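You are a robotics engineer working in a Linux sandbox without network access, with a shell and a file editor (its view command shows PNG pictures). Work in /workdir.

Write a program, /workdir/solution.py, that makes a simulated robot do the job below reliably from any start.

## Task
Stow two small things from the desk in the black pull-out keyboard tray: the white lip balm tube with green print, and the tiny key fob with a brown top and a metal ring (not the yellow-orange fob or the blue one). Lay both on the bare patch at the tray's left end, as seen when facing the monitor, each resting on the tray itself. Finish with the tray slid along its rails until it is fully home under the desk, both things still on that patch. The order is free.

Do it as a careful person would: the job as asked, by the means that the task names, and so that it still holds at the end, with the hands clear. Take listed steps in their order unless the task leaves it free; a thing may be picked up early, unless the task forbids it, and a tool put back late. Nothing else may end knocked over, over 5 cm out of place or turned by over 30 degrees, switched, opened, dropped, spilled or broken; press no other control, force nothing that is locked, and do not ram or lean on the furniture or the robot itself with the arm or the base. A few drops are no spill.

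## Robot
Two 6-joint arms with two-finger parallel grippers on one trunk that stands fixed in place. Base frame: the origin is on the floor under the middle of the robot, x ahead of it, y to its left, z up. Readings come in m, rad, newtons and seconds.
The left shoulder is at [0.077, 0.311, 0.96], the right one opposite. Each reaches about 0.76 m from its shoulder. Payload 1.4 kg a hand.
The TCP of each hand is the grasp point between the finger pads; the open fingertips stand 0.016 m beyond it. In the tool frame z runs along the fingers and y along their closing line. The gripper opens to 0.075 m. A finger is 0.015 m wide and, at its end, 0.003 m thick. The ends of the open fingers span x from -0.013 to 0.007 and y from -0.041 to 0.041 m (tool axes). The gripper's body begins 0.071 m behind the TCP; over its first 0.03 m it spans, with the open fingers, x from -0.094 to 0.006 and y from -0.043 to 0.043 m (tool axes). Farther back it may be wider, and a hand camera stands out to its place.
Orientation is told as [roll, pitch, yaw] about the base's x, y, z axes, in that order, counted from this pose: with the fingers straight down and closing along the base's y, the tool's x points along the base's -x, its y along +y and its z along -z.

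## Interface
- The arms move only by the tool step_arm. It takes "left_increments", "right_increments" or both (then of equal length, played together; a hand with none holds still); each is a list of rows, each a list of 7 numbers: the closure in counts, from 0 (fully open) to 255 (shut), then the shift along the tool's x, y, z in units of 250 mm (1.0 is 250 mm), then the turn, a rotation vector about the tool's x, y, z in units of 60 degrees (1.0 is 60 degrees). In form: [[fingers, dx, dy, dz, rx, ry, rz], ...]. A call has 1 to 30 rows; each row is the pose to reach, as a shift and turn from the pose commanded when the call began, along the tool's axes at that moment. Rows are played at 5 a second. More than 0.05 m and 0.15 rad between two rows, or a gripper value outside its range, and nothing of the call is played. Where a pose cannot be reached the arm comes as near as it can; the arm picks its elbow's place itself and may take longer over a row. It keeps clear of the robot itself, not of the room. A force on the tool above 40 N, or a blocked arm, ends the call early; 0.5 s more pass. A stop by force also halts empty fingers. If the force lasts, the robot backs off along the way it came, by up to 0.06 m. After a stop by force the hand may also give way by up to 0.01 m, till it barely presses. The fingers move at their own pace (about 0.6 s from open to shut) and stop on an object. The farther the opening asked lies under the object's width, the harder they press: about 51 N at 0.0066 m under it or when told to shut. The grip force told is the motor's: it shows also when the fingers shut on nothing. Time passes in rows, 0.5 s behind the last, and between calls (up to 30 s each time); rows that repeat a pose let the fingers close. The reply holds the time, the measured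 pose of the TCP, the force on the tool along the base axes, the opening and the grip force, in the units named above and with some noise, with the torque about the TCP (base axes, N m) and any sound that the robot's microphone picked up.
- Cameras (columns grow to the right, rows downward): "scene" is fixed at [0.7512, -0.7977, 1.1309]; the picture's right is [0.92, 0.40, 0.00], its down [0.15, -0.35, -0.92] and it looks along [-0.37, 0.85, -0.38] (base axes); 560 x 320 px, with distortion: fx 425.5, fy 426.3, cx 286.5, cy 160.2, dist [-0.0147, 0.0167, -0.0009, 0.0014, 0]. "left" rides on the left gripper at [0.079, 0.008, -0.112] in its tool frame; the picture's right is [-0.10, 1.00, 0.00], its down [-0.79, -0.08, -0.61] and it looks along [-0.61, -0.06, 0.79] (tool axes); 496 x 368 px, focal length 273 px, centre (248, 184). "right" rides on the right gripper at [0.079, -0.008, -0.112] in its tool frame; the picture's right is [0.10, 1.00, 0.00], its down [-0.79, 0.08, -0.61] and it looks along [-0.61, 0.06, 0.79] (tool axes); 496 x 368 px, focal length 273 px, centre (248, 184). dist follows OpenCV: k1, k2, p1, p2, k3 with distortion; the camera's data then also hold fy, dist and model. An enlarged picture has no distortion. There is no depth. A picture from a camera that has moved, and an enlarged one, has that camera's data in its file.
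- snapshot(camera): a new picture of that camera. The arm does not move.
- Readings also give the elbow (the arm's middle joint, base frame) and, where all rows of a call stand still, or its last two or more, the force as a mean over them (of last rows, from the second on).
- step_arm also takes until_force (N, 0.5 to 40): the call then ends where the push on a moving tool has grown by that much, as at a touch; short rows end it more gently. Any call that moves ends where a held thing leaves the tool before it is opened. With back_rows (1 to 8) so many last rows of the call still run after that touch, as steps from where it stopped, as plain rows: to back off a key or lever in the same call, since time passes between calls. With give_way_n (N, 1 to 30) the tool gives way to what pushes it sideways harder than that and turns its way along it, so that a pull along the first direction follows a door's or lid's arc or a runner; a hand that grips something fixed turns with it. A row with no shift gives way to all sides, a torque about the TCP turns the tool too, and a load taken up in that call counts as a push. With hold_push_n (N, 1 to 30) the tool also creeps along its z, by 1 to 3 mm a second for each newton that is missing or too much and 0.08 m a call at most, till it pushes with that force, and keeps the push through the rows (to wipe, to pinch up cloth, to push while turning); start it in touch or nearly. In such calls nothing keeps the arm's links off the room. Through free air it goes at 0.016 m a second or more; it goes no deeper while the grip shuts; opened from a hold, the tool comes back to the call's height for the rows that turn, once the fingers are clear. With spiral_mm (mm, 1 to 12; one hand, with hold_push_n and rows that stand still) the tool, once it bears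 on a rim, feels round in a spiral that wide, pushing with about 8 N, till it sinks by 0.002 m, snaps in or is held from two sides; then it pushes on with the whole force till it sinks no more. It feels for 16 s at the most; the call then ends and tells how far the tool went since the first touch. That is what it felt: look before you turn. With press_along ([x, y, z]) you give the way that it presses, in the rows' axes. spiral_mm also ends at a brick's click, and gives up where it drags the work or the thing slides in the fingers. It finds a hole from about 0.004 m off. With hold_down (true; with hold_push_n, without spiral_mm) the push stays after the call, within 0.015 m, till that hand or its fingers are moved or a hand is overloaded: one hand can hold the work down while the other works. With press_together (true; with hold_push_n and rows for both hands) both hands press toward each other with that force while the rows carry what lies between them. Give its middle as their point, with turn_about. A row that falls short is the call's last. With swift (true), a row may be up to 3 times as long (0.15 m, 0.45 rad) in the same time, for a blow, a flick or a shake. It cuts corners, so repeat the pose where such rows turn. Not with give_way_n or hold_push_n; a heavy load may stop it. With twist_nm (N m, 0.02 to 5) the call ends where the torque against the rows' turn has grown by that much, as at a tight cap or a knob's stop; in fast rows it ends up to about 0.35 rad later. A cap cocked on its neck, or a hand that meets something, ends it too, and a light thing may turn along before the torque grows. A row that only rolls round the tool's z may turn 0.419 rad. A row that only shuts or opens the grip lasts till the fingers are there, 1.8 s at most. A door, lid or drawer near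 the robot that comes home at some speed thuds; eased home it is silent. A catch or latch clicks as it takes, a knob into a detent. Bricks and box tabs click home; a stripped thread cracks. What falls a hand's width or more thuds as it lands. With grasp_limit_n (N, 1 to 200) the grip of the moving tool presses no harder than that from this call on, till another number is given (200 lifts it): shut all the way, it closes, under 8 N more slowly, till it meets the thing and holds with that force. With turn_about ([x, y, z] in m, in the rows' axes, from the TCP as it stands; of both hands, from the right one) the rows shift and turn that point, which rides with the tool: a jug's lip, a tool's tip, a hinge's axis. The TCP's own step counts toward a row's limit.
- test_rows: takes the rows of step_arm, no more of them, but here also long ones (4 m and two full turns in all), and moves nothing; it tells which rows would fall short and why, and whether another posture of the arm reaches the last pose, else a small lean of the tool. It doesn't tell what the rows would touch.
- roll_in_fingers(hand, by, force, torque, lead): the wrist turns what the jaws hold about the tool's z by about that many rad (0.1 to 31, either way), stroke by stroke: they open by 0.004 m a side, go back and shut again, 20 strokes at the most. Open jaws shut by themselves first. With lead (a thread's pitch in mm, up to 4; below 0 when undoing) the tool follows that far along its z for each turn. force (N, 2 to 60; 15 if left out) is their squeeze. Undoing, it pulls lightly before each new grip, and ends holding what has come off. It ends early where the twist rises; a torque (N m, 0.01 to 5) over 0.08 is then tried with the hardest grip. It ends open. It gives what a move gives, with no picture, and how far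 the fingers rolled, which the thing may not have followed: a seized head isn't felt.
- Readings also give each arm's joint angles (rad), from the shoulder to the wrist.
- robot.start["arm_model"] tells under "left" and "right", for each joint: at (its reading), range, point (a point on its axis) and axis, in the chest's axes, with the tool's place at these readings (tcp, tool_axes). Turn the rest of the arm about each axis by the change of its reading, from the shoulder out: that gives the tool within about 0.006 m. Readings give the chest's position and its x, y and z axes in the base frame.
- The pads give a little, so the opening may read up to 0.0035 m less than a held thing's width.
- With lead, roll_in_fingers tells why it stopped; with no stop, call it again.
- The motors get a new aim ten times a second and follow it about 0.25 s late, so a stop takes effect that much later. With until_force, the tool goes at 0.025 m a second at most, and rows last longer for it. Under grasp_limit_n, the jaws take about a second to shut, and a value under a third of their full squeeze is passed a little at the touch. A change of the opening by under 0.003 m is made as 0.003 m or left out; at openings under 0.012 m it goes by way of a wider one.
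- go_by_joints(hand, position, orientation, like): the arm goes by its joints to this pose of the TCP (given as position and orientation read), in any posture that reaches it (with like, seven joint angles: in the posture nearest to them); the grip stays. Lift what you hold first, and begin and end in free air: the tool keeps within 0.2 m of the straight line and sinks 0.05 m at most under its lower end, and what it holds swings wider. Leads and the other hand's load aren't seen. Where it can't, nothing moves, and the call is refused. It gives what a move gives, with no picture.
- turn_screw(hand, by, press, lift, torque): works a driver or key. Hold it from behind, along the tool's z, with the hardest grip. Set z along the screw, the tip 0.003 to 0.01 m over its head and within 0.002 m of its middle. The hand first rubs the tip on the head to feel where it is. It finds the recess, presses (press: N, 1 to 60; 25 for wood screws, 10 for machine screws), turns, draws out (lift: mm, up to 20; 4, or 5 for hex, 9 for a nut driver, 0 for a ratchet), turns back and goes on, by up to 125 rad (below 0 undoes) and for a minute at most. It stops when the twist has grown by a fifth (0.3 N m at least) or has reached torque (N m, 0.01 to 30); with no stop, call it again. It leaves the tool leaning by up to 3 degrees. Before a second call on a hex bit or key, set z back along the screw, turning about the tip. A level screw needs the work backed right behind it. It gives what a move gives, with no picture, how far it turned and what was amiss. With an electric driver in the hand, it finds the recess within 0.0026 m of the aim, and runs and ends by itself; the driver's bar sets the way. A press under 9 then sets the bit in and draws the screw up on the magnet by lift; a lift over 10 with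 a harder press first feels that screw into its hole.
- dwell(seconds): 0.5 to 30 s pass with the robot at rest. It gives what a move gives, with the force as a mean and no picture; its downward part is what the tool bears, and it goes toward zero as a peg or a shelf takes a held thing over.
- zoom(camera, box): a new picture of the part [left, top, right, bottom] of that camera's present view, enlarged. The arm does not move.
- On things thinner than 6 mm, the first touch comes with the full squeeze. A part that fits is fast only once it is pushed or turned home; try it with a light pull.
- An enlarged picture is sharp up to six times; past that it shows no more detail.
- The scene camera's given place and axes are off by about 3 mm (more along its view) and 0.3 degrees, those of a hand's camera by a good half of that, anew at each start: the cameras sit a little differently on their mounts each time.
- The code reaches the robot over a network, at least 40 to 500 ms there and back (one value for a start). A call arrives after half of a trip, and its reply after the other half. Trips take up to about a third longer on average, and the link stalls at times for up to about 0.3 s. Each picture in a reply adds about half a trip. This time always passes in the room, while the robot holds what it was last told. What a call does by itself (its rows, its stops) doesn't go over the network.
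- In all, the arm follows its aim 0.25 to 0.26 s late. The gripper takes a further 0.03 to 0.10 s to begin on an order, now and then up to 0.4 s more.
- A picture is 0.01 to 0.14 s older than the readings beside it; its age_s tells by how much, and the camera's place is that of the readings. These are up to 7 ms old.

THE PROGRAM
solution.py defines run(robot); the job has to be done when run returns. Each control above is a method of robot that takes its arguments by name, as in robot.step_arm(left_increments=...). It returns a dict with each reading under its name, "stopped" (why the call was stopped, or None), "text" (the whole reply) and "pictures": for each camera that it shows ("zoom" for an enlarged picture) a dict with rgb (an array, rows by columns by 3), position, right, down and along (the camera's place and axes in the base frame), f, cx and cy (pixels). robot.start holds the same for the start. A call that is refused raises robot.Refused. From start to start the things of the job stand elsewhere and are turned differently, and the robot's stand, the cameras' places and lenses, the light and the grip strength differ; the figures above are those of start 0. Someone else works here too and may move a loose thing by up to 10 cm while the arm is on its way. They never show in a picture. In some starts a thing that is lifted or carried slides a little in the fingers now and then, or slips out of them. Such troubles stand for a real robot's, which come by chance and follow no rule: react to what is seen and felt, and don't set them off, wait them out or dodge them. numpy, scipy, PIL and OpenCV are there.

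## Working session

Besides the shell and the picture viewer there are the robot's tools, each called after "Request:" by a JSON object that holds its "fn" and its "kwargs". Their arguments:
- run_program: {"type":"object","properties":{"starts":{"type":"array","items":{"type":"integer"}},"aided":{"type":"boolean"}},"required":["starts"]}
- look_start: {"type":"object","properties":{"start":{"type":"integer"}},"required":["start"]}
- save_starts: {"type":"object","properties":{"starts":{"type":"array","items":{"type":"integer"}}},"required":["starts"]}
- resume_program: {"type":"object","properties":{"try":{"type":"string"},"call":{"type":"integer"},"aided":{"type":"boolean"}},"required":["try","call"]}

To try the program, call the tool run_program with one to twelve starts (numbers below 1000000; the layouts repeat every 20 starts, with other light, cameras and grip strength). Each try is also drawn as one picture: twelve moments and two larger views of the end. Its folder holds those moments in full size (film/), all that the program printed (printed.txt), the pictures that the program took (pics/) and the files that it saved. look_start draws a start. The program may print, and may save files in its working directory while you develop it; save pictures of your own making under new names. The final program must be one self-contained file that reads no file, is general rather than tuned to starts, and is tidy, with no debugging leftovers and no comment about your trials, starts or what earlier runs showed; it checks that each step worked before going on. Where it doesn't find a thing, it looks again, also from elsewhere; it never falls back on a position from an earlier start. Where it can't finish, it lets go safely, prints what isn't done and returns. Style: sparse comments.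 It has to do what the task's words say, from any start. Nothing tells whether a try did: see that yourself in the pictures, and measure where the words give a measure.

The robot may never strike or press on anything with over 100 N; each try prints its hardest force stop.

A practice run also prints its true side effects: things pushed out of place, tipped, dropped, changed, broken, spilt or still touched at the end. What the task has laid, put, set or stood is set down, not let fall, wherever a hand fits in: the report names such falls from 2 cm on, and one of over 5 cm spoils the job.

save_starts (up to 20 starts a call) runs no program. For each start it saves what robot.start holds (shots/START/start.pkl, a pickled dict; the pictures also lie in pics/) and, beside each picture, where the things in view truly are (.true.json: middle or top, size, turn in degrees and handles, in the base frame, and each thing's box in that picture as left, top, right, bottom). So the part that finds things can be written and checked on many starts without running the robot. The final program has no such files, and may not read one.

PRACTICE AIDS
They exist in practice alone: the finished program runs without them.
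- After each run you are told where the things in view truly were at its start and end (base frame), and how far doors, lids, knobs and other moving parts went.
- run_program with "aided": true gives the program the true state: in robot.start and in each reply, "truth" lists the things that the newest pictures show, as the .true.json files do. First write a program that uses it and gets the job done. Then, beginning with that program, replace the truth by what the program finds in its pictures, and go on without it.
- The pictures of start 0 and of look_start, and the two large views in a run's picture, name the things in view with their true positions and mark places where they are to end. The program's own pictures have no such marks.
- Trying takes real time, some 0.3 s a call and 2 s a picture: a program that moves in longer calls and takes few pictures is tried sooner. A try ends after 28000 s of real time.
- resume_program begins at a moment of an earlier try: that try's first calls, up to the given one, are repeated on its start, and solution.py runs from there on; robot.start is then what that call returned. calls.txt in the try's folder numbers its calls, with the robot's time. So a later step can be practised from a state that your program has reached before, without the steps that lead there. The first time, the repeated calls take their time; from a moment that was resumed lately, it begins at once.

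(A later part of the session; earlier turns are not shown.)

View /workdir/runs/037_start3016/film.png

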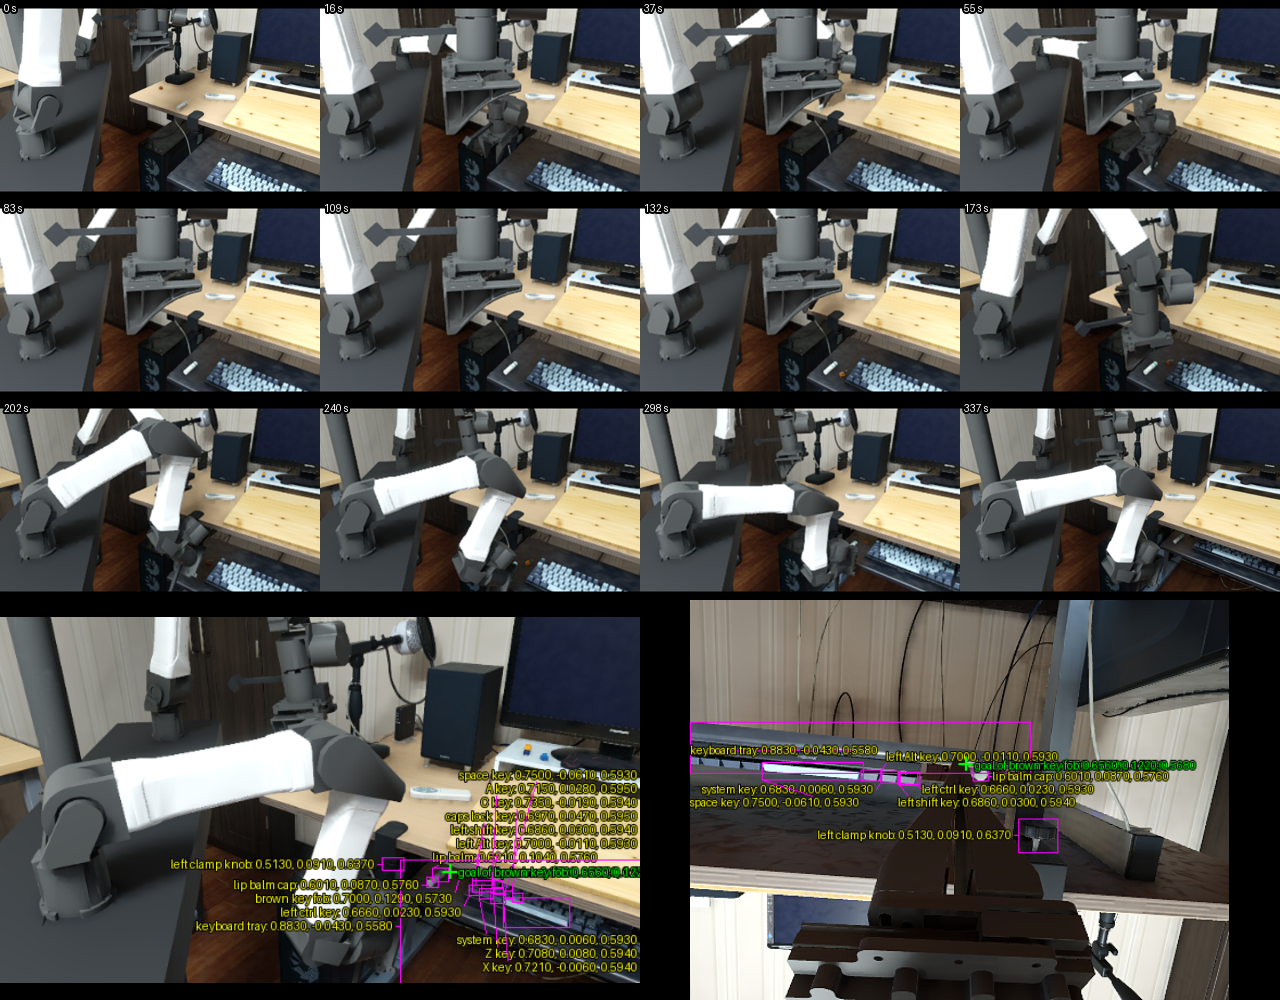

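View /workdir/runs/037_start3019/film.png

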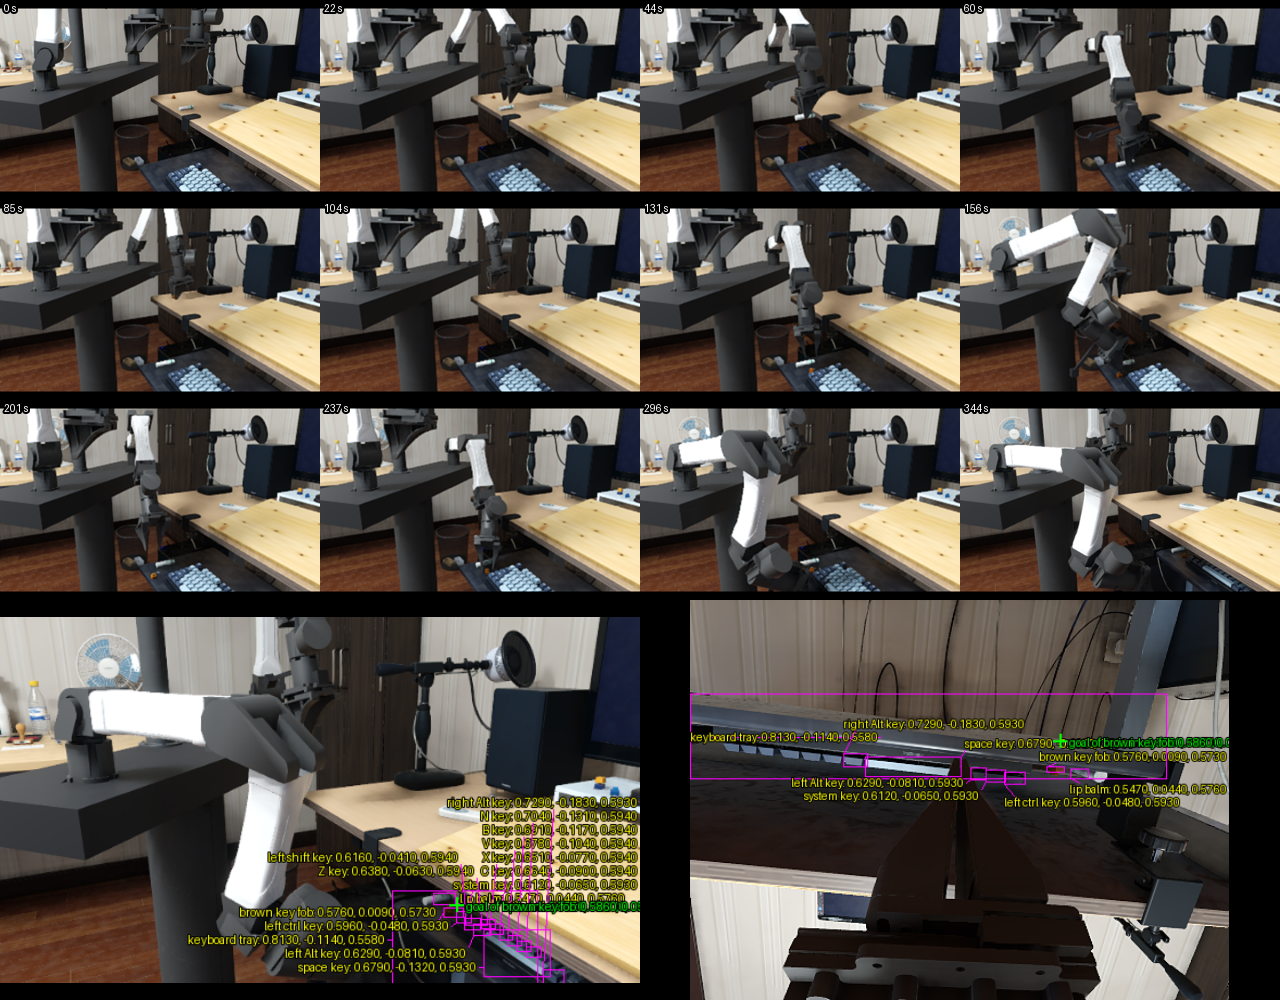

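```bash
cd /workdir; cut -c1-170 runs/037_start3016/calls.txt | head -220; ls runs/037_start3016/pics | grep png | wc -l
```

```text
1 5.1 s step_arm
2 10.3 s step_arm
3 10.4 s snapshot
4 12.1 s step_arm
5 12.2 s snapshot
6 14.0 s step_arm
7 14.1 s snapshot
8 15.5 s step_arm
9 19.2 s step_arm
10 19.4 s snapshot
11 22.1 s step_arm
12 22.3 s zoom
13 23.9 s step_arm
14 24.0 s zoom
15 25.3 s step_arm
16 26.3 s step_arm
17 27.2 s step_arm
18 28.0 s step_arm
19 28.9 s step_arm
20 29.7 s step_arm
21 30.6 s step_arm
22 31.4 s step_arm
23 32.3 s step_arm
24 33.1 s step_arm
25 34.2 s step_arm
26 34.3 s zoom
27 37.3 s step_arm
28 39.6 s step_arm
29 42.2 s step_arm
30 44.6 s step_arm
31 47.1 s step_arm
32 48.3 s step_arm
33 49.2 s step_arm
34 50.0 s step_arm
35 50.9 s step_arm
36 51.8 s step_arm
37 52.6 s step_arm
38 53.5 s step_arm
39 54.3 s step_arm
40 55.4 s step_arm
41 57.2 s step_arm
42 58.9 s step_arm
43 59.0 s zoom
44 60.2 s step_arm
45 65.5 s step_arm
46 68.5 s step_arm
47 68.7 s zoom
48 75.9 s step_arm
49 80.7 s step_arm
50 80.9 s zoom
51 82.6 s step_arm
52 82.7 s zoom
53 84.0 s step_arm
54 85.0 s step_arm
55 85.9 s step_arm
56 86.7 s step_arm
57 87.6 s step_arm
58 88.4 s step_arm
59 89.3 s step_arm
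60 90.1 s step_arm
61 91.0 s step_arm
62 91.8 s step_arm
63 92.9 s step_arm
64 93.0 s zoom
65 95.2 s step_arm
66 96.1 s step_arm
67 96.9 s step_arm
68 97.8 s step_arm
69 98.6 s step_arm
70 99.7 s step_arm
71 101.3 s step_arm
72 108.9 s step_arm
73 113.9 s step_arm
74 116.5 s step_arm
75 119.0 s step_arm
76 120.2 s step_arm
77 121.1 s step_arm
78 121.9 s step_arm
79 122.8 s step_arm
80 123.7 s step_arm
81 124.7 s step_arm
82 126.6 s step_arm
83 128.2 s step_arm
84 128.3 s zoom
85 131.5 s step_arm
86 137.2 s step_arm
87 142.3 s step_arm
88 143.8 s step_arm
89 144.6 s step_arm
90 145.5 s step_arm
91 146.3 s step_arm
92 147.2 s step_arm
93 148.0 s step_arm
94 148.9 s step_arm
95 149.8 s step_arm
96 150.6 s step_arm
97 151.4 s step_arm
98 152.3 s step_arm
99 153.2 s step_arm
100 154.0 s step_arm
101 154.9 s step_arm
102 155.7 s step_arm
103 156.6 s step_arm
104 157.4 s step_arm
105 158.5 s step_arm
106 159.7 s step_arm
107 162.1 s step_arm
108 164.0 s step_arm
109 164.1 s zoom
110 166.8 s step_arm
111 172.6 s step_arm
112 175.8 s step_arm
113 182.0 s step_arm
114 182.2 s snapshot
115 183.3 s step_arm
116 183.5 s snapshot
117 185.4 s step_arm
118 185.6 s snapshot
119 191.9 s step_arm
120 192.9 s step_arm
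121 198.1 s step_arm
122 199.6 s step_arm
123 200.4 s step_arm
124 201.2 s step_arm
125 202.1 s step_arm
126 203.0 s step_arm
127 203.8 s step_arm
128 204.7 s step_arm
129 205.5 s step_arm
130 206.4 s step_arm
131 207.2 s step_arm
132 208.1 s step_arm
133 208.9 s step_arm
134 209.8 s step_arm
135 210.7 s step_arm
136 211.5 s step_arm
137 212.4 s step_arm
138 213.2 s step_arm
139 214.3 s step_arm
140 215.5 s step_arm
141 218.0 s step_arm
142 219.8 s step_arm
143 220.7 s step_arm
144 220.8 s zoom
145 223.7 s step_arm
146 223.8 s zoom
147 226.1 s step_arm
148 228.1 s step_arm
149 230.2 s step_arm
150 232.1 s step_arm
151 233.9 s step_arm
152 235.9 s step_arm
153 237.8 s step_arm
154 239.7 s step_arm
155 241.5 s step_arm
156 243.4 s step_arm
157 245.4 s step_arm
158 247.9 s step_arm
159 250.3 s step_arm
160 252.4 s step_arm
161 254.2 s step_arm
162 256.3 s step_arm
163 258.3 s step_arm
164 260.4 s step_arm
165 262.4 s step_arm
166 264.5 s step_arm
167 266.6 s step_arm
168 268.6 s step_arm
169 270.6 s step_arm
170 272.5 s step_arm
171 274.4 s step_arm
172 276.2 s step_arm
173 276.4 s zoom
174 278.4 s step_arm
175 280.3 s step_arm
176 282.1 s step_arm
177 285.6 s step_arm
178 286.8 s step_arm
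179 287.7 s step_arm
180 288.5 s step_arm
181 290.6 s step_arm
182 292.4 s step_arm
183 294.3 s step_arm
184 296.2 s step_arm
185 298.0 s step_arm
186 300.0 s step_arm
187 302.0 s step_arm
188 303.9 s step_arm
189 305.7 s step_arm
190 307.6 s step_arm
191 309.4 s step_arm
192 311.3 s step_arm
193 313.1 s step_arm
194 315.0 s step_arm
195 316.8 s step_arm
196 318.7 s step_arm
197 320.5 s step_arm
198 322.4 s step_arm
199 324.4 s step_arm
200 326.3 s step_arm
201 328.1 s step_arm
202 330.2 s step_arm
203 332.2 s step_arm
204 334.7 s step_arm
205 337.0 s step_arm
23
```

```bash
cd /workdir; sed -n 1,620p solution.py
```

```text
"""Stow the lip balm and the brown key fob in the keyboard tray, then slide the tray home.

All planning is done in the desk's frame, which is found in the pictures: x to the right as seen
facing the monitor, y toward the monitor, z up from the floor, the origin under the middle of the
bare patch of the pulled-out tray.
"""
from dataclasses import dataclass, replace
from functools import partial

import cv2
import numpy as np
from scipy.optimize import minimize
from scipy.spatial.transform import Rotation

# The furniture, in the desk's frame (m).
DESK_TOP, TRAY_TOP = 0.707, 0.568
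HALFWAY = (DESK_TOP + TRAY_TOP) / 2
DESK_LEFT, DESK_FRONT = -0.43, 0.078
CLAMP_X, BOARD_LEFT = -0.081, 0.03
TRAY_LEFT, TRAY_FRONT, TRAY_TRAVEL = -0.058, -0.118, 0.24
KEYBOARD_LEFT = 0.06
PATCH = np.array([0.052, 0.09])

AHEAD, UP = np.array([0.0, 1.0, 0.0]), np.array([0.0, 0.0, 1.0])
FINGERS_DOWN = np.diag([-1.0, 1.0, -1.0])


class Trouble(Exception):
    pass


def turn(vector):
    return Rotation.from_rotvec(vector).as_matrix()


def spin(angle):
    return turn(np.multiply.outer(angle, UP))


def rotvec(matrix):
    return Rotation.from_matrix(matrix).as_rotvec()


def wrap(angle, period=2 * np.pi):
    return (angle + period / 2) % period - period / 2


def tool(heading, pitch=0.0, roll=0.0):
    """Tool axes, from degrees. The camera trails the heading; pitch swings the tips ahead, roll to the right."""
    angles = np.stack(np.broadcast_arrays(heading, np.negative(pitch), np.negative(roll)), -1)
    return Rotation.from_euler("ZYX", angles, degrees=True).as_matrix() @ FINGERS_DOWN


def ramp(value, zero, one):
    return np.clip((value - zero) / (one - zero), 0, 1).astype(np.float32)


def combinations(*values):
    return [a.ravel() for a in np.meshgrid(*values, indexing="ij")]


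@dataclass(eq=False)
class Frame:
    origin: np.ndarray
    axes: np.ndarray

    def point(self, base_point):
        return (np.asarray(base_point) - self.origin) @ self.axes

    def shifted(self, x, y, angle=0.0):
        return Frame(self.origin + self.axes @ [x, y, 0.0], self.axes @ spin(angle))


BASE = UPRIGHT = Frame(np.zeros(3), np.eye(3))


class View:
    """A picture with its camera, in a given frame."""

    def __init__(self, picture, frame):
        self.rgb = picture["rgb"].astype(np.float32)
        self.size = np.array(self.rgb.shape[1::-1])
        self.position = frame.point(picture["position"])
        self.axes = frame.axes.T @ np.array([picture[k] for k in ("right", "down", "along")]).T
        self.focal = np.array([picture["f"], picture.get("fy", picture["f"])])
        self.centre = np.array([picture["cx"], picture["cy"]]) - 0.5
        self.dist = picture.get("dist")

    def pixels(self, points):
        local = (points - self.position) @ self.axes
        x, y = (local[..., i] / np.maximum(local[..., 2], 1e-3) for i in (0, 1))
        if self.dist is not None:
            k1, k2, p1, p2, k3 = self.dist
            r = np.minimum(x * x + y * y, 2.0)
            gain = 1 + r * (k1 + r * (k2 + r * k3))
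            x, y = (x * gain + 2 * p1 * x * y + p2 * (r + 2 * x * x),
                    y * gain + 2 * p2 * x * y + p1 * (r + 2 * y * y))
        return np.stack([x, y], -1) * self.focal + self.centre

    def on_level(self, pixel, z):
        ray = self.axes @ np.append((pixel - self.centre) / self.focal, 1.0)
        return self.position + ray * (z - self.position[2]) / min(ray[2], -1e-3)

    def sample(self, image, points, outside=0.0):
        at = np.clip(self.pixels(points), -1e4, 1e4).astype(np.float32)
        return cv2.remap(image, at[..., 0], at[..., 1], cv2.INTER_LINEAR, borderValue=(outside,) * 3)


# ---------------------------------------------------------------- finding the furniture

BURNT = 248  # from this pixel value on, colours are washed out
# Patterns: (x0, x1, y0, y1, weight) boxes that are high or low in a colour measure.
DESK_PATTERN = [
    (DESK_LEFT + 0.04, CLAMP_X - 0.025, DESK_FRONT, DESK_FRONT + 0.018, 1.0),
    (DESK_LEFT + 0.04, CLAMP_X - 0.025, DESK_FRONT - 0.018, DESK_FRONT, -1.0),
    (CLAMP_X + 0.025, 0.2, DESK_FRONT, DESK_FRONT + 0.012, 0.5),
    (CLAMP_X + 0.025, 0.2, DESK_FRONT - 0.012, DESK_FRONT, -0.5),
    (CLAMP_X - 0.02, CLAMP_X + 0.02, DESK_FRONT + 0.004, DESK_FRONT + 0.05, -1.0),
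    (CLAMP_X - 0.042, CLAMP_X - 0.022, DESK_FRONT + 0.004, DESK_FRONT + 0.05, 0.5),
    (CLAMP_X + 0.022, CLAMP_X + 0.042, DESK_FRONT + 0.004, DESK_FRONT + 0.05, 0.5),
    (-0.3, 0.25, DESK_FRONT + 0.06, DESK_FRONT + 0.18, 1.0),
    (-0.1, 0.25, DESK_FRONT - 0.18, DESK_FRONT - 0.1, -1.0),
]
CORNER_PATTERN = [
    (0.0, 0.012, 0.0, 0.08, 0.5), (-0.012, 0.0, 0.0, 0.08, -0.5),
    (0.0, 0.1, 0.0, 0.012, 0.5), (0.0, 0.1, -0.012, 0.0, -0.5),
]


def woodness(rgb):
    red, green, blue = np.moveaxis(rgb, -1, 0)
    warm = np.clip(((red - blue) / (red + 1) - 0.02) / 0.06, 0, 1)
    level = np.percentile(green[warm > 0.5], 85) if (warm > 0.5).any() else 255.0
    return (warm * np.clip((green / level - 0.35) / 0.45, 0, 1)).astype(np.float32)


def greyness(rgb):
    """High on the blue-black tray, low on the red-brown floor."""
    red, _, blue = np.moveaxis(cv2.GaussianBlur(rgb, (0, 0), 1.0), -1, 0)
    return np.clip(((blue - red) / (blue + red + 10) + 0.25) / 0.25, 0, 1).astype(np.float32)


def match(view, image, pattern, z, around, angles, reach, cell):
    """Best score, shift and turn of a pattern that lies at height z."""
    boxes = np.round(np.array(pattern)[:, :4] / cell).astype(int)
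    n = int(round(reach / cell))
    x0, y0 = boxes[:, 0].min(), boxes[:, 2].min()
    kernel = np.zeros((boxes[:, 3].max() - y0, boxes[:, 1].max() - x0), np.float32)
    for (a, b, c, d), box in zip(boxes, pattern):
        kernel[c - y0:d - y0, a - x0:b - x0] += box[4] / ((b - a) * (d - c))
    x, y = np.meshgrid(np.arange(kernel.shape[1] + 2 * n) + x0 - n, np.arange(kernel.shape[0] + 2 * n) + y0 - n)
    grid = np.stack([(x + 0.5) * cell, (y + 0.5) * cell, np.full(x.shape, z)], -1)
    best = (-np.inf, 0.0, 0.0, 0.0)
    for angle in angles:
        flat = view.sample(image, grid @ spin(angle).T + [*around, 0.0], 0.5)
        _, score, _, (i, j) = cv2.minMaxLoc(cv2.matchTemplate(flat, kernel, cv2.TM_CCORR))
        if score > best[0]:
            shift = spin(angle)[:2, :2] @ [(i - n) * cell, (j - n) * cell] + around
            best = (score, *shift, angle)
    return best


def find_desk(picture):
    """The desk's frame, from its front edge and the tray's clamp on it, or None."""
    view = View(picture, BASE)
    bright = view.rgb[view.rgb[..., 1] >= np.median(view.rgb[..., 1])] + 1
    white_balance = [1.0, 1.0, np.clip(np.median(bright[:, 0] / bright[:, 2]), 0.85, 1.12)]
    burnt = view.rgb[..., 0] > BURNT
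    measures = [np.maximum(woodness(view.rgb * white_balance), burnt)]
    if burnt.mean() > 0.12:  # in glare, the desk's top stands out from its front by brightness alone
        measures.append(ramp(view.rgb[..., 0], 204, 242))

    def fit(measure):
        coarse = np.radians(np.arange(-170, -9, 2))
        _, *around, best = match(view, measure, DESK_PATTERN, DESK_TOP, (0.45, 0.0), coarse, 0.36, 0.004)
        fine = best + np.radians(np.arange(-3, 3.1, 0.25))
        return match(view, measure, DESK_PATTERN, DESK_TOP, around, fine, 0.02, 0.001)

    score, x, y, angle = max(map(fit, measures))
    return BASE.shifted(x, y, angle) if score > 1.95 else None


def find_tray(view):
    """How far the tray's front left corner lies from where it is expected, or None."""
    corner = (TRAY_LEFT + 0.001, TRAY_FRONT - 0.011)  # allowing for the edge's thickness and the hand's droop
    angles = np.radians(np.arange(-10, 11))
    score, x, y, _ = match(view, greyness(view.rgb), CORNER_PATTERN, TRAY_TOP, corner, angles, 0.07, 0.001)
    return np.array([x, y]) - corner if score > 0.6 else None


# ---------------------------------------------------------------- finding the things

def block(half, z0, z1):
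    return np.array([(x, y, z) for x in (-half, half) for y in (-half, half) for z in (z0, z1)])


def circle(radius, count=16):
    angles = np.linspace(0, 2 * np.pi, count, endpoint=False)
    return radius * np.cos(angles), radius * np.sin(angles)


def resting(points, hold, down):
    """The surface's frame, in that of a thing with this side down: under the hold, its y the way to close the jaws."""
    up = -np.array(down) / np.linalg.norm(down)
    x = np.cross([0, 1, 0] if abs(up[1]) < 0.9 else [1, 0, 0], up)
    x /= np.linalg.norm(x)
    return Frame(hold + ((points - hold) @ up).min() * up, np.column_stack([x, np.cross(up, x), up]))


@dataclass
class Sighting:
    x: float
    y: float
    angle: float
    level: float
    score: float = 0.0
    lie: Frame = UPRIGHT

    @property
    def xy(self):
        return np.array([self.x, self.y])

    @property
    def middle(self):
        return np.array([self.x, self.y, self.level + PINCH_HEIGHT])

    @property
    def in_tray(self):
        return self.level < HALFWAY

    def place(self, points):
        return self.lie.point(points) @ spin(self.angle).T + [self.x, self.y, self.level]


class Crop:
    """The picture round a point, at a fixed scale, for fitting outlines."""
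    CELL, SIZE = 0.0006, 240

    def __init__(self, view, point):
        self.view = view
        self.scale = ((point - view.position) @ view.axes[:, 2]) / (view.focal[0] * self.CELL)
        self.offset = self.SIZE / 2 - self.scale * view.pixels(point)
        warp = np.column_stack([self.scale * np.eye(2), self.offset])
        smooth = cv2.GaussianBlur(view.rgb, (0, 0), max(0.5, 0.5 / self.scale))
        self.rgb = cv2.warpAffine(smooth, warp, (self.SIZE, self.SIZE))

    def pixels(self, points):
        return self.view.pixels(points) * self.scale + self.offset

    def outline(self, parts, seen):
        mask = np.zeros((self.SIZE, self.SIZE), np.uint8)
        for part in parts:
            hull = cv2.convexHull(np.round(self.pixels(seen.place(part)) * 16).astype(np.int32))
            cv2.fillConvexPoly(mask, hull, 255, cv2.LINE_AA, 4)
        return mask.astype(np.float32) / 255

    def fit(self, measure, parts, guesses, support=lambda pose: 0.0):
        """The pose whose outline covers the measure best, scored by its contrast with the rim."""
        gain, area = measure - 0.5, self.outline(parts, guesses[0]).sum()
        unit = np.array([0.002, 0.002, 0.12])

        def pose(values):
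            return Sighting(*values * unit, guesses[0].level, lie=guesses[0].lie)

        def cost(values):
            return -float((self.outline(parts, pose(values)) * gain).sum() + area / 2 * support(pose(values)))

        starts = sorted((np.array([g.x, g.y, g.angle]) / unit for g in guesses), key=cost)[:3]
        best = min((minimize(cost, s, method="Nelder-Mead",
                             options={"initial_simplex": s + np.eye(4, 3), "xatol": 0.05, "fatol": 0.5})
                    for s in starts), key=lambda result: result.fun)
        seen = pose(best.x)
        inside = self.outline(parts, seen)
        seen.score = (inside * measure).sum() / (inside.sum() + 1) - self.around(measure, parts, seen, 17)
        return seen

    def around(self, measure, parts, seen, size):
        """The mean of a measure in a rim round the outline."""
        inside = self.outline(parts, seen)
        rim = cv2.dilate(inside, np.ones((size, size))) - cv2.dilate(inside, np.ones((5, 5)))
        return (rim * measure).sum() / (rim.sum() + 1)


class Thing:
    upset = False  # it may have been dropped or knocked over

    def find(self, view, level, area, known=None):
        """The best sighting on a surface at this height, within (x0, x1, y0, y1), or None."""
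        wood = woodness(view.rgb) > 0.7
        on_desk = level > HALFWAY
        tint = np.median(view.rgb[wood, 2] / (view.rgb[wood, 0] + 1)) if on_desk and wood.any() else 0.8
        marks = self.mark(cv2.GaussianBlur(view.rgb, (0, 0), 0.7), tint) > 0.5
        _, _, stats, centres = cv2.connectedComponentsWithStats(marks.astype(np.uint8))
        seeds = []
        for count, centre in zip(stats[1:, cv2.CC_STAT_AREA], centres[1:]):
            point = view.on_level(centre, level + 0.008)
            size = count * (((point - view.position) @ view.axes[:, 2]) / view.focal[0]) ** 2
            inside = area[0] < point[0] < area[1] and area[2] < point[1] < area[3]
            near = np.linalg.norm((point - view.position)[:2]) < (0.32 if on_desk else 0.45)
            if inside and near and self.MARK[0] < size < self.MARK[1]:
                seeds.append((size, point))
        seeds.sort(key=lambda seed: -seed[0])
        found = [self.examine(Crop(view, point), Sighting(*point[:2], 0.0, level), tint, known)
                 for _, point in seeds[:8]]
        best = max(found, key=lambda seen: seen.score, default=None)
        return best if best and best.score > self.LEAST_SCORE else None


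class Fob(Thing):
    """A brown cube with a button on top; its x points to the ring, from which a cord runs to -y."""
    name = "key fob"
    MARK, LEAST_SCORE = (0.8e-4, 8e-4), 0.55
    PARTS = [block(0.0067, 0.0005, 0.0105), block(0.0036, 0.0105, 0.0165)]
    RING = np.array([(0.012 + x, y, 0.0015) for x, y in zip(*circle(0.0046, 10))])
    CORD = np.array([(x, -y, 1.5) for x, y in [(16.5, 1.5), (20, 9), (19, 18), (18.7, 26.5), (21, 29), (24.5, 27),
                                               (25.5, 22), (23.5, 13), (20, 6)]]) / 1000
    FOOT = np.vstack([block(0.0075, 0.0, 0.0105), PARTS[1][1::2], RING[::2], CORD])
    HOLD = 0.007 * UP
    LIES = [UPRIGHT, *map(partial(resting, FOOT, HOLD), [
        (0.71, 0.3, 0.64), (0.53, 0.03, 0.85), (0.02, -0.48, 0.88), (-0.4, -0.72, 0.57), (-0.63, -0.77, 0.0),
        (0.0, 1.0, 0.0), (-1.0, 0.0, 0.0), (0.0, 0.0, 1.0)])]
    PITCH, SLACK, SLEWS = 22, 0.0035, [-30, -15, 0, 15, 30]
    SPOTS = np.column_stack(combinations([0.018, 0.012, 0.0, -0.016],
                                         [-0.042, -0.052, -0.03, -0.015, 0.0, 0.02, 0.035]))

    @staticmethod
    def mark(rgb, tint):
        red, green, blue = np.moveaxis(rgb, -1, 0) + 1
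        orange = ramp(blue / red / min(tint, 0.8), 0.68, 0.48)
        return orange * ramp(green / red, 0.86, 0.78) * ramp(green / red, 0.26, 0.34) * ramp(red, 12, 22)

    @staticmethod
    def awkwardness(axes):
        tilt = np.degrees(np.arccos(np.clip(axes[:, 2, 2], -1, 1)))
        return 0.2 * tilt + 0.0011 * tilt ** 3

    def examine(self, crop, seed, tint, known):
        orange = cv2.morphologyEx(self.mark(crop.rgb, tint), cv2.MORPH_CLOSE, np.ones((7, 7)))  # the cord may cross it
        seen = crop.fit(orange, self.PARTS, [replace(seed, angle=angle) for angle in np.radians(np.arange(0, 90, 15))])
        if seen.score > 0.4:
            seen = self.orient(crop, orange, seen, known)
        red, green, blue = np.moveaxis(crop.rgb, -1, 0) + 1
        floor = (green < 0.72 * red) & (blue < 0.62 * red) & (red > 12)
        return replace(seen, score=seen.score - crop.around(floor, self.PARTS, seen, 41))

    def orient(self, crop, orange, seen, known):
        """Ring and cord tell how the cube lies and which way it points. In doubt it lies as was known."""
        shade = np.log(crop.rgb[..., 0] + 20)
        thin = cv2.morphologyEx(shade, cv2.MORPH_TOPHAT if seen.in_tray else cv2.MORPH_BLACKHAT, np.ones((7, 7)))
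        beside = 1 - cv2.dilate(orange, np.ones((5, 5)))
        thin = cv2.dilate(np.minimum(thin / 0.3, 1) * beside, np.ones((3, 3)))
        thin = cv2.GaussianBlur(thin, (0, 0), 1.5) - 0.2 * beside
        sight = crop.view.position - seen.middle
        steep = ramp(sight[2] / np.linalg.norm(sight), 0.3, 0.5)
        known = known if known and np.linalg.norm(known.middle - seen.middle) < 0.04 else None

        def support(pose):
            lines = [np.round(crop.pixels(pose.place(loop)) * 16).astype(np.int32) for loop in (self.RING, self.CORD)]
            wire = cv2.polylines(np.zeros(thin.shape, np.uint8), lines, True, 1, 2, shift=4)
            same = known is not None and known.lie is pose.lie and abs(wrap(known.angle - pose.angle)) < 0.6
            return 0.0025 * steep * thin[wire > 0].sum() + 0.1 * same

        def fit(lie):
            xy = crop.view.on_level(crop.view.pixels(seen.place(self.HOLD)), seen.level + lie.point(self.HOLD)[2])[:2]
            guesses = [Sighting(*xy, angle, seen.level, lie=lie) for angle in np.radians(np.arange(0, 360, 10))]
            return crop.fit(orange, self.PARTS, guesses, support)

        best = max(map(fit, self.LIES if self.upset else [UPRIGHT]), key=lambda pose: pose.score + support(pose))
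        return replace(best, score=max(best.score, seen.score))


class Balm(Thing):
    """A white tube; its x points to the end with the green band."""
    name = "lip balm"
    MARK, LEAST_SCORE = (1.2e-5, 4e-4), 0.62
    BAND = 0.023
    PARTS = [np.array([(x, y, 0.008 + z) for x in (-0.033, 0.033) for y, z in zip(*circle(0.008))])]
    FOOT = np.array([(x, y, 0.0) for x in np.linspace(-0.033, 0.033, 7) for y in (-0.008, 0.008)])
    PITCH, SLACK, SLEWS = 12, 0.007, [-15, 0, 15]
    SPOTS = np.column_stack(combinations([-0.024, -0.018, -0.008, 0.02], [-0.033, -0.04, -0.02]))

    @staticmethod
    def mark(rgb, tint):
        red, green, blue = np.moveaxis(rgb, -1, 0) + 8
        return ramp((green - red) / (green + red), 0.07, 0.15) * ramp(green / blue, 0.88, 0.96) * ramp(green, 45, 65)

    @staticmethod
    def awkwardness(axes):
        """It should lie level, and along the rails so that it doesn't roll when the tray slides."""
        across, _, slope = np.degrees(np.arcsin(np.clip(np.abs(axes[:, :, 0]), 0, 1))).T
        return 1.5 * slope + 0.3 * across

    def examine(self, crop, seed, tint, _known):
        if box_distance(seed.middle, CLUTTER) < 0:  # the remote control is white and green, too
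            return seed
        guesses = [Sighting(*seed.xy - self.BAND * spin(angle)[:2, 0], angle, seed.level)
                   for angle in np.radians(np.arange(0, 360, 8))]
        red, green, blue = np.moveaxis(crop.rgb, -1, 0) + 1
        band = self.mark(crop.rgb, tint)
        if seed.in_tray:
            dark, bright = np.median(red[red > 2]), np.percentile(red, 98)
            white = ramp(red, dark + 0.25 * (bright - dark), dark + 0.55 * (bright - dark))
        else:
            lit = ramp(green / np.percentile(green, 90), 0.25, 0.33)
            cool = (blue - red) / (blue + red)
            close = (np.hypot(*np.indices(cool.shape) - crop.SIZE / 2) < 38) & (lit > 0.5) & (band < 0.1)
            wood, tube = np.percentile(cool[close], [25, 85]) if close.any() else (0.0, 1.0)
            white = lit * ramp((cool - wood) / max(tube - wood, 0.06), 0.4, 0.75)
        return crop.fit(np.maximum(white, band), self.PARTS, guesses)


# ---------------------------------------------------------------- reach and clearance

# Boxes to keep clear of: (x0, x1, y0, y1, z0, z1).
DESK = np.array([
    (DESK_LEFT, 1.0, DESK_FRONT, 0.8, DESK_TOP - 0.026, DESK_TOP),
    (CLAMP_X - 0.025, CLAMP_X + 0.025, DESK_FRONT - 0.006, 0.145, 0.61, DESK_TOP + 0.005),
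    (BOARD_LEFT, 0.7, 0.095, 0.2, DESK_TOP, 0.75),
    (BOARD_LEFT, 0.7, 0.2, 0.5, DESK_TOP, 0.81),
])
TRAY = np.array([
    (TRAY_LEFT, 0.62, TRAY_FRONT, 0.21, TRAY_TOP - 0.02, TRAY_TOP),
    (TRAY_LEFT, 0.62, TRAY_FRONT, -0.092, TRAY_TOP, 0.575),
    (KEYBOARD_LEFT, 0.43, -0.08, 0.06, TRAY_TOP, 0.606),
])
CLUTTER = np.array([
    (-0.145, 0.0, 0.275, 0.365, DESK_TOP, 0.724),  # remote control
    (-0.44, -0.305, 0.34, 0.545, DESK_TOP, 0.745),  # microphone, with a margin: foot, pole, boom
    (-0.42, -0.33, 0.37, 0.485, DESK_TOP, 1.0),
    (-0.425, -0.34, 0.26, 0.7, 0.975, 1.035),
    (-0.215, -0.06, 0.475, 0.7, DESK_TOP, 0.97),  # speaker
])
# The robot's own plate, column and shoulders, in the base frame.
TRUNK = np.array([(-0.2, 0.16, -0.5, 0.5, 0.79, 0.86), (-0.1, 0.08, -0.08, 0.08, 0.0, 1.4),
                  (0.0, 0.13, 0.25, 0.37, 0.86, 1.03), (0.0, 0.13, -0.37, -0.25, 0.86, 1.03)])
# Balls (x, y, z, radius) round the hand without its fingertips, in the tool's frame.
HAND = np.array(
    [(x, y, z, 0.012) for x in (-0.082, -0.044, -0.005) for y in (-0.04, 0.0, 0.04) for z in (-0.067, -0.092)]
    + [(-0.044, 0.0, z, 0.036) for z in (-0.125, -0.165)]
    + [(0.079, 0.0, -0.112, 0.02), (0.035, 0.0, -0.12, 0.01)]
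    + [(x, y, z, 0.006) for x, z in ((0.0, -0.025), (-0.03, -0.025), (-0.05, -0.045)) for y in (-0.03, 0.03)])
FINGERTIPS = np.array([(0.0, y, 0.004, 0.012) for y in (-0.02, 0.02)])
# Poses are those of this point between the pads, in the tool's frame. It rests this high when the tips touch.
PINCH = np.array([-0.001, 0.0, 0.010])
PINCH_HEIGHT = 0.008
OPEN, AJAR, PARTED, SNUG, SHUT = 0.075, 0.042, 0.032, 0.024, 0.0
LEAST_BEND = 0.7  # of the elbow (rad)


def box_distance(points, boxes):
    beyond = np.maximum(boxes[:, 0::2] - points[..., None, :], points[..., None, :] - boxes[:, 1::2])
    return (np.linalg.norm(np.maximum(beyond, 0), axis=-1) + np.minimum(beyond.max(-1), 0)).min(-1)


def drawn(pose, up, back=0.0):
    """The pose raised, and drawn back along the fingers."""
    position, rot = pose
    return position + up * UP - back * rot[..., 2], rot


def between(a, b, shares):
    """Poses at these shares of the straight way from a to b."""
    share = shares[:, None]
    return a[0] + share * (b[0] - a[0]), turn(share * rotvec(b[1] @ a[1].T)) @ a[1]


class Chain:
    """An arm's kinematics, for many poses at once, in the base frame."""

    def __init__(self, start, side):
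        model = start["arm_model"][side]
        chest, axes = np.array(start["chest position"]), np.array(start["chest axes"])
        self.at = np.array(model["at"])
        self.low, self.high = np.array(model["range"]).T
        self.points = chest + np.array(model["point"]) @ axes
        self.axes = np.array(model["axis"]) @ axes
        self.tcp = chest + np.array(model["tcp"]) @ axes
        self.tool = (np.array(model["tool_axes"]) @ axes).T

    def forward(self, joints):
        """TCP, tool axes, and each joint's point and axis."""
        rot, shift = np.tile(np.eye(3), (len(joints), 1, 1)), np.zeros((len(joints), 3))
        points, axes = [], []
        for point, axis, change in zip(self.points, self.axes, (joints - self.at).T):
            points.append(rot @ point + shift)
            axes.append(rot @ axis)
            rot = rot @ turn(change[:, None] * axis)
            shift = points[-1] - rot @ point
        return rot @ self.tcp + shift, rot @ self.tool, np.stack(points, 1), np.stack(axes, 1)

    def solve(self, positions, rotations):
        """Joint points, the play left in elbow and wrist (rad), and whether each pose is reached."""
        spare = np.minimum(0.06, (self.high - self.low) / 2)
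        low, high = self.low + spare, self.high - spare
        low[3] = LEAST_BEND
        joints = np.tile([self.at[0], 1.0, 0.0, 1.5, 0.0, np.pi / 2, 0.0], (len(positions), 1))
        for _ in range(25):
            tcp, rot, points, axes = self.forward(joints)
            error = np.hstack([positions - tcp, 0.2 * rotvec(rotations @ rot.transpose(0, 2, 1))])
            jacobian = np.concatenate([np.cross(axes, tcp[:, None] - points), 0.2 * axes], -1)
            damped = jacobian @ jacobian.transpose(0, 2, 1) + 1e-4 * np.eye(7)
            step = np.linalg.solve(damped, jacobian @ error[..., None])
            joints = np.clip(joints + np.clip(step[..., 0], -0.4, 0.4), low, high)
        play = np.minimum(joints[:, 3] - LEAST_BEND, joints[:, 4] - self.low[4])
        return points, play, np.linalg.norm(error, axis=1) < 0.001


class Arm:
    """One arm. A pose is (position of the pinch point, tool axes) in the desk's frame."""

    def __init__(self, robot, side):
        self.robot, self.side = robot, side
        self.frame, self.room = BASE, np.vstack([DESK, TRAY, CLUTTER])
        self.chain = Chain(robot.start, side)
        self.reply = robot.start
        self.command = self.measured()
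        self.opening = OPEN
        tcp, rot = self.command
        self.camera = View(robot.start["pictures"][side], Frame(tcp + rot @ PINCH, rot))

    def read(self, name):
        return self.reply[f"{self.side}_{name}"]

    def measured(self):
        rot = Rotation.from_euler("xyz", self.read("orientation")).as_matrix() @ FINGERS_DOWN
        return np.array(self.read("position")), rot

    def from_base(self, tcp, rot):
        return self.frame.point(tcp + rot @ PINCH), self.frame.axes.T @ rot

    def to_base(self, position, rot):
        rot = self.frame.axes @ rot
        return position @ self.frame.axes.T + self.frame.origin - rot @ PINCH, rot

    @property
    def pose(self):
        return self.from_base(*self.measured())

    @property
    def aim(self):
        return self.from_base(*self.command)

    @property
    def force(self):
        return np.array(self.read("force")) @ self.frame.axes

    @property
    def width(self):
        return self.read("gripper_width")

    def clearance(self, positions, rotations, tips=False, stretch=False, room=None):
        """Distance of arm and hand from the room for each pose, or of the joints from their limits; -1 out of reach."""
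        tcp, rot = self.to_base(positions, rotations)
        joints, play, reached = self.chain.solve(tcp, rot)
        hand = np.vstack([HAND, FINGERTIPS]) if tips else HAND
        forearm = [joints[:, 3] + share * (joints[:, 4] - joints[:, 3]) for share in np.linspace(0, 1, 6)]
        balls = np.concatenate([tcp[:, None] + hand[:, :3] @ rot.transpose(0, 2, 1),
                                np.stack(forearm + [joints[:, 5]], 1)], 1)
        radii = np.append(hand[:, 3], np.full(7, 0.042))
        room = self.room if room is None else room
        distance = (np.minimum(box_distance(self.frame.point(balls), room), box_distance(balls, TRUNK)) - radii).min(1)
        if stretch:
            distance = np.minimum(distance, 0.13 * play)
        return np.where(reached, distance, -1.0)

    def choose(self, positions, rotations, cost, retreats=()):
        """The cheapest pose that is clear, also when drawn (up, back) from there. Lack of room adds to the cost."""
        def total(batch, room):
            return np.where(room > 0.006, cost[batch] + np.interp(room, [0.0, 0.018, 0.03], [66, 12, 0]), np.inf)

        positions = np.broadcast_to(positions, (len(cost), 3))
        order = np.argsort(cost)
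        best, pose = np.inf, None
        for first in range(0, len(order), 400):
            batch = order[first:first + 400]
            if cost[batch[0]] >= best:
                break
            room = self.clearance(positions[batch], rotations[batch], stretch=True)
            for retreat in retreats:
                free = total(batch, room) < best
                if free.any():
                    away = drawn((positions[batch[free]], rotations[batch[free]]), *retreat)
                    room[free] = np.minimum(room[free], self.clearance(*away, tips=True))
            totals = total(batch, room)
            if totals.min() < best:
                best, index = totals.min(), batch[totals.argmin()]
                pose = positions[index], rotations[index]
        return pose

    def near(self, position, rot):
        """A clear pose at this position, turned as little as may be from these axes."""
        leans = np.arange(-28, 29, 4)
        twists = np.radians(np.column_stack(combinations(leans, leans, np.arange(-40, 41, 10))))
        return self.choose(np.array(position), turn(twists) @ rot, np.linalg.norm(twists * [50, 50, 20], axis=1))

    def play(self, positions, rotations, openings=None, **options):
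        """Command these poses, five a second. False if the robot stopped early or fell short."""
        tcp, rot = self.to_base(positions, rotations)
        openings = np.full(len(tcp), self.opening) if openings is None else openings
        for first in range(0, len(tcp), 30):
            part = slice(first, first + 30)
            origin, axes = self.command
            trailing = origin - self.measured()[0]
            rows = np.column_stack([255 * (1 - openings[part] / OPEN), (tcp[part] - origin) @ axes / 0.25,
                                    rotvec(axes.T @ rot[part]) / (np.pi / 3)])
            self.reply = self.robot.step_arm(**{f"{self.side}_increments": rows.tolist()}, **options)
            if self.reply["stopped"] or "out of reach" in self.reply["text"]:
                position, axes = self.measured()
                self.command = position if self.reply["stopped"] else position + trailing, axes
                return False
            self.command = tcp[part][-1], rot[part][-1]
        return True

    def move(self, goal, speed=0.12):
        """Take the command to the goal along a straight line, easing in and out."""
        start = self.aim
        seconds = max(np.linalg.norm(goal[0] - start[0]) / speed, np.linalg.norm(rotvec(goal[1] @ start[1].T)) / 0.45)
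        count = int(np.ceil(seconds * 7.5 + 0.01))
        share = np.arange(1, count + 1) / count
        return self.play(*between(start, goal, share * share * (3 - 2 * share)))
```

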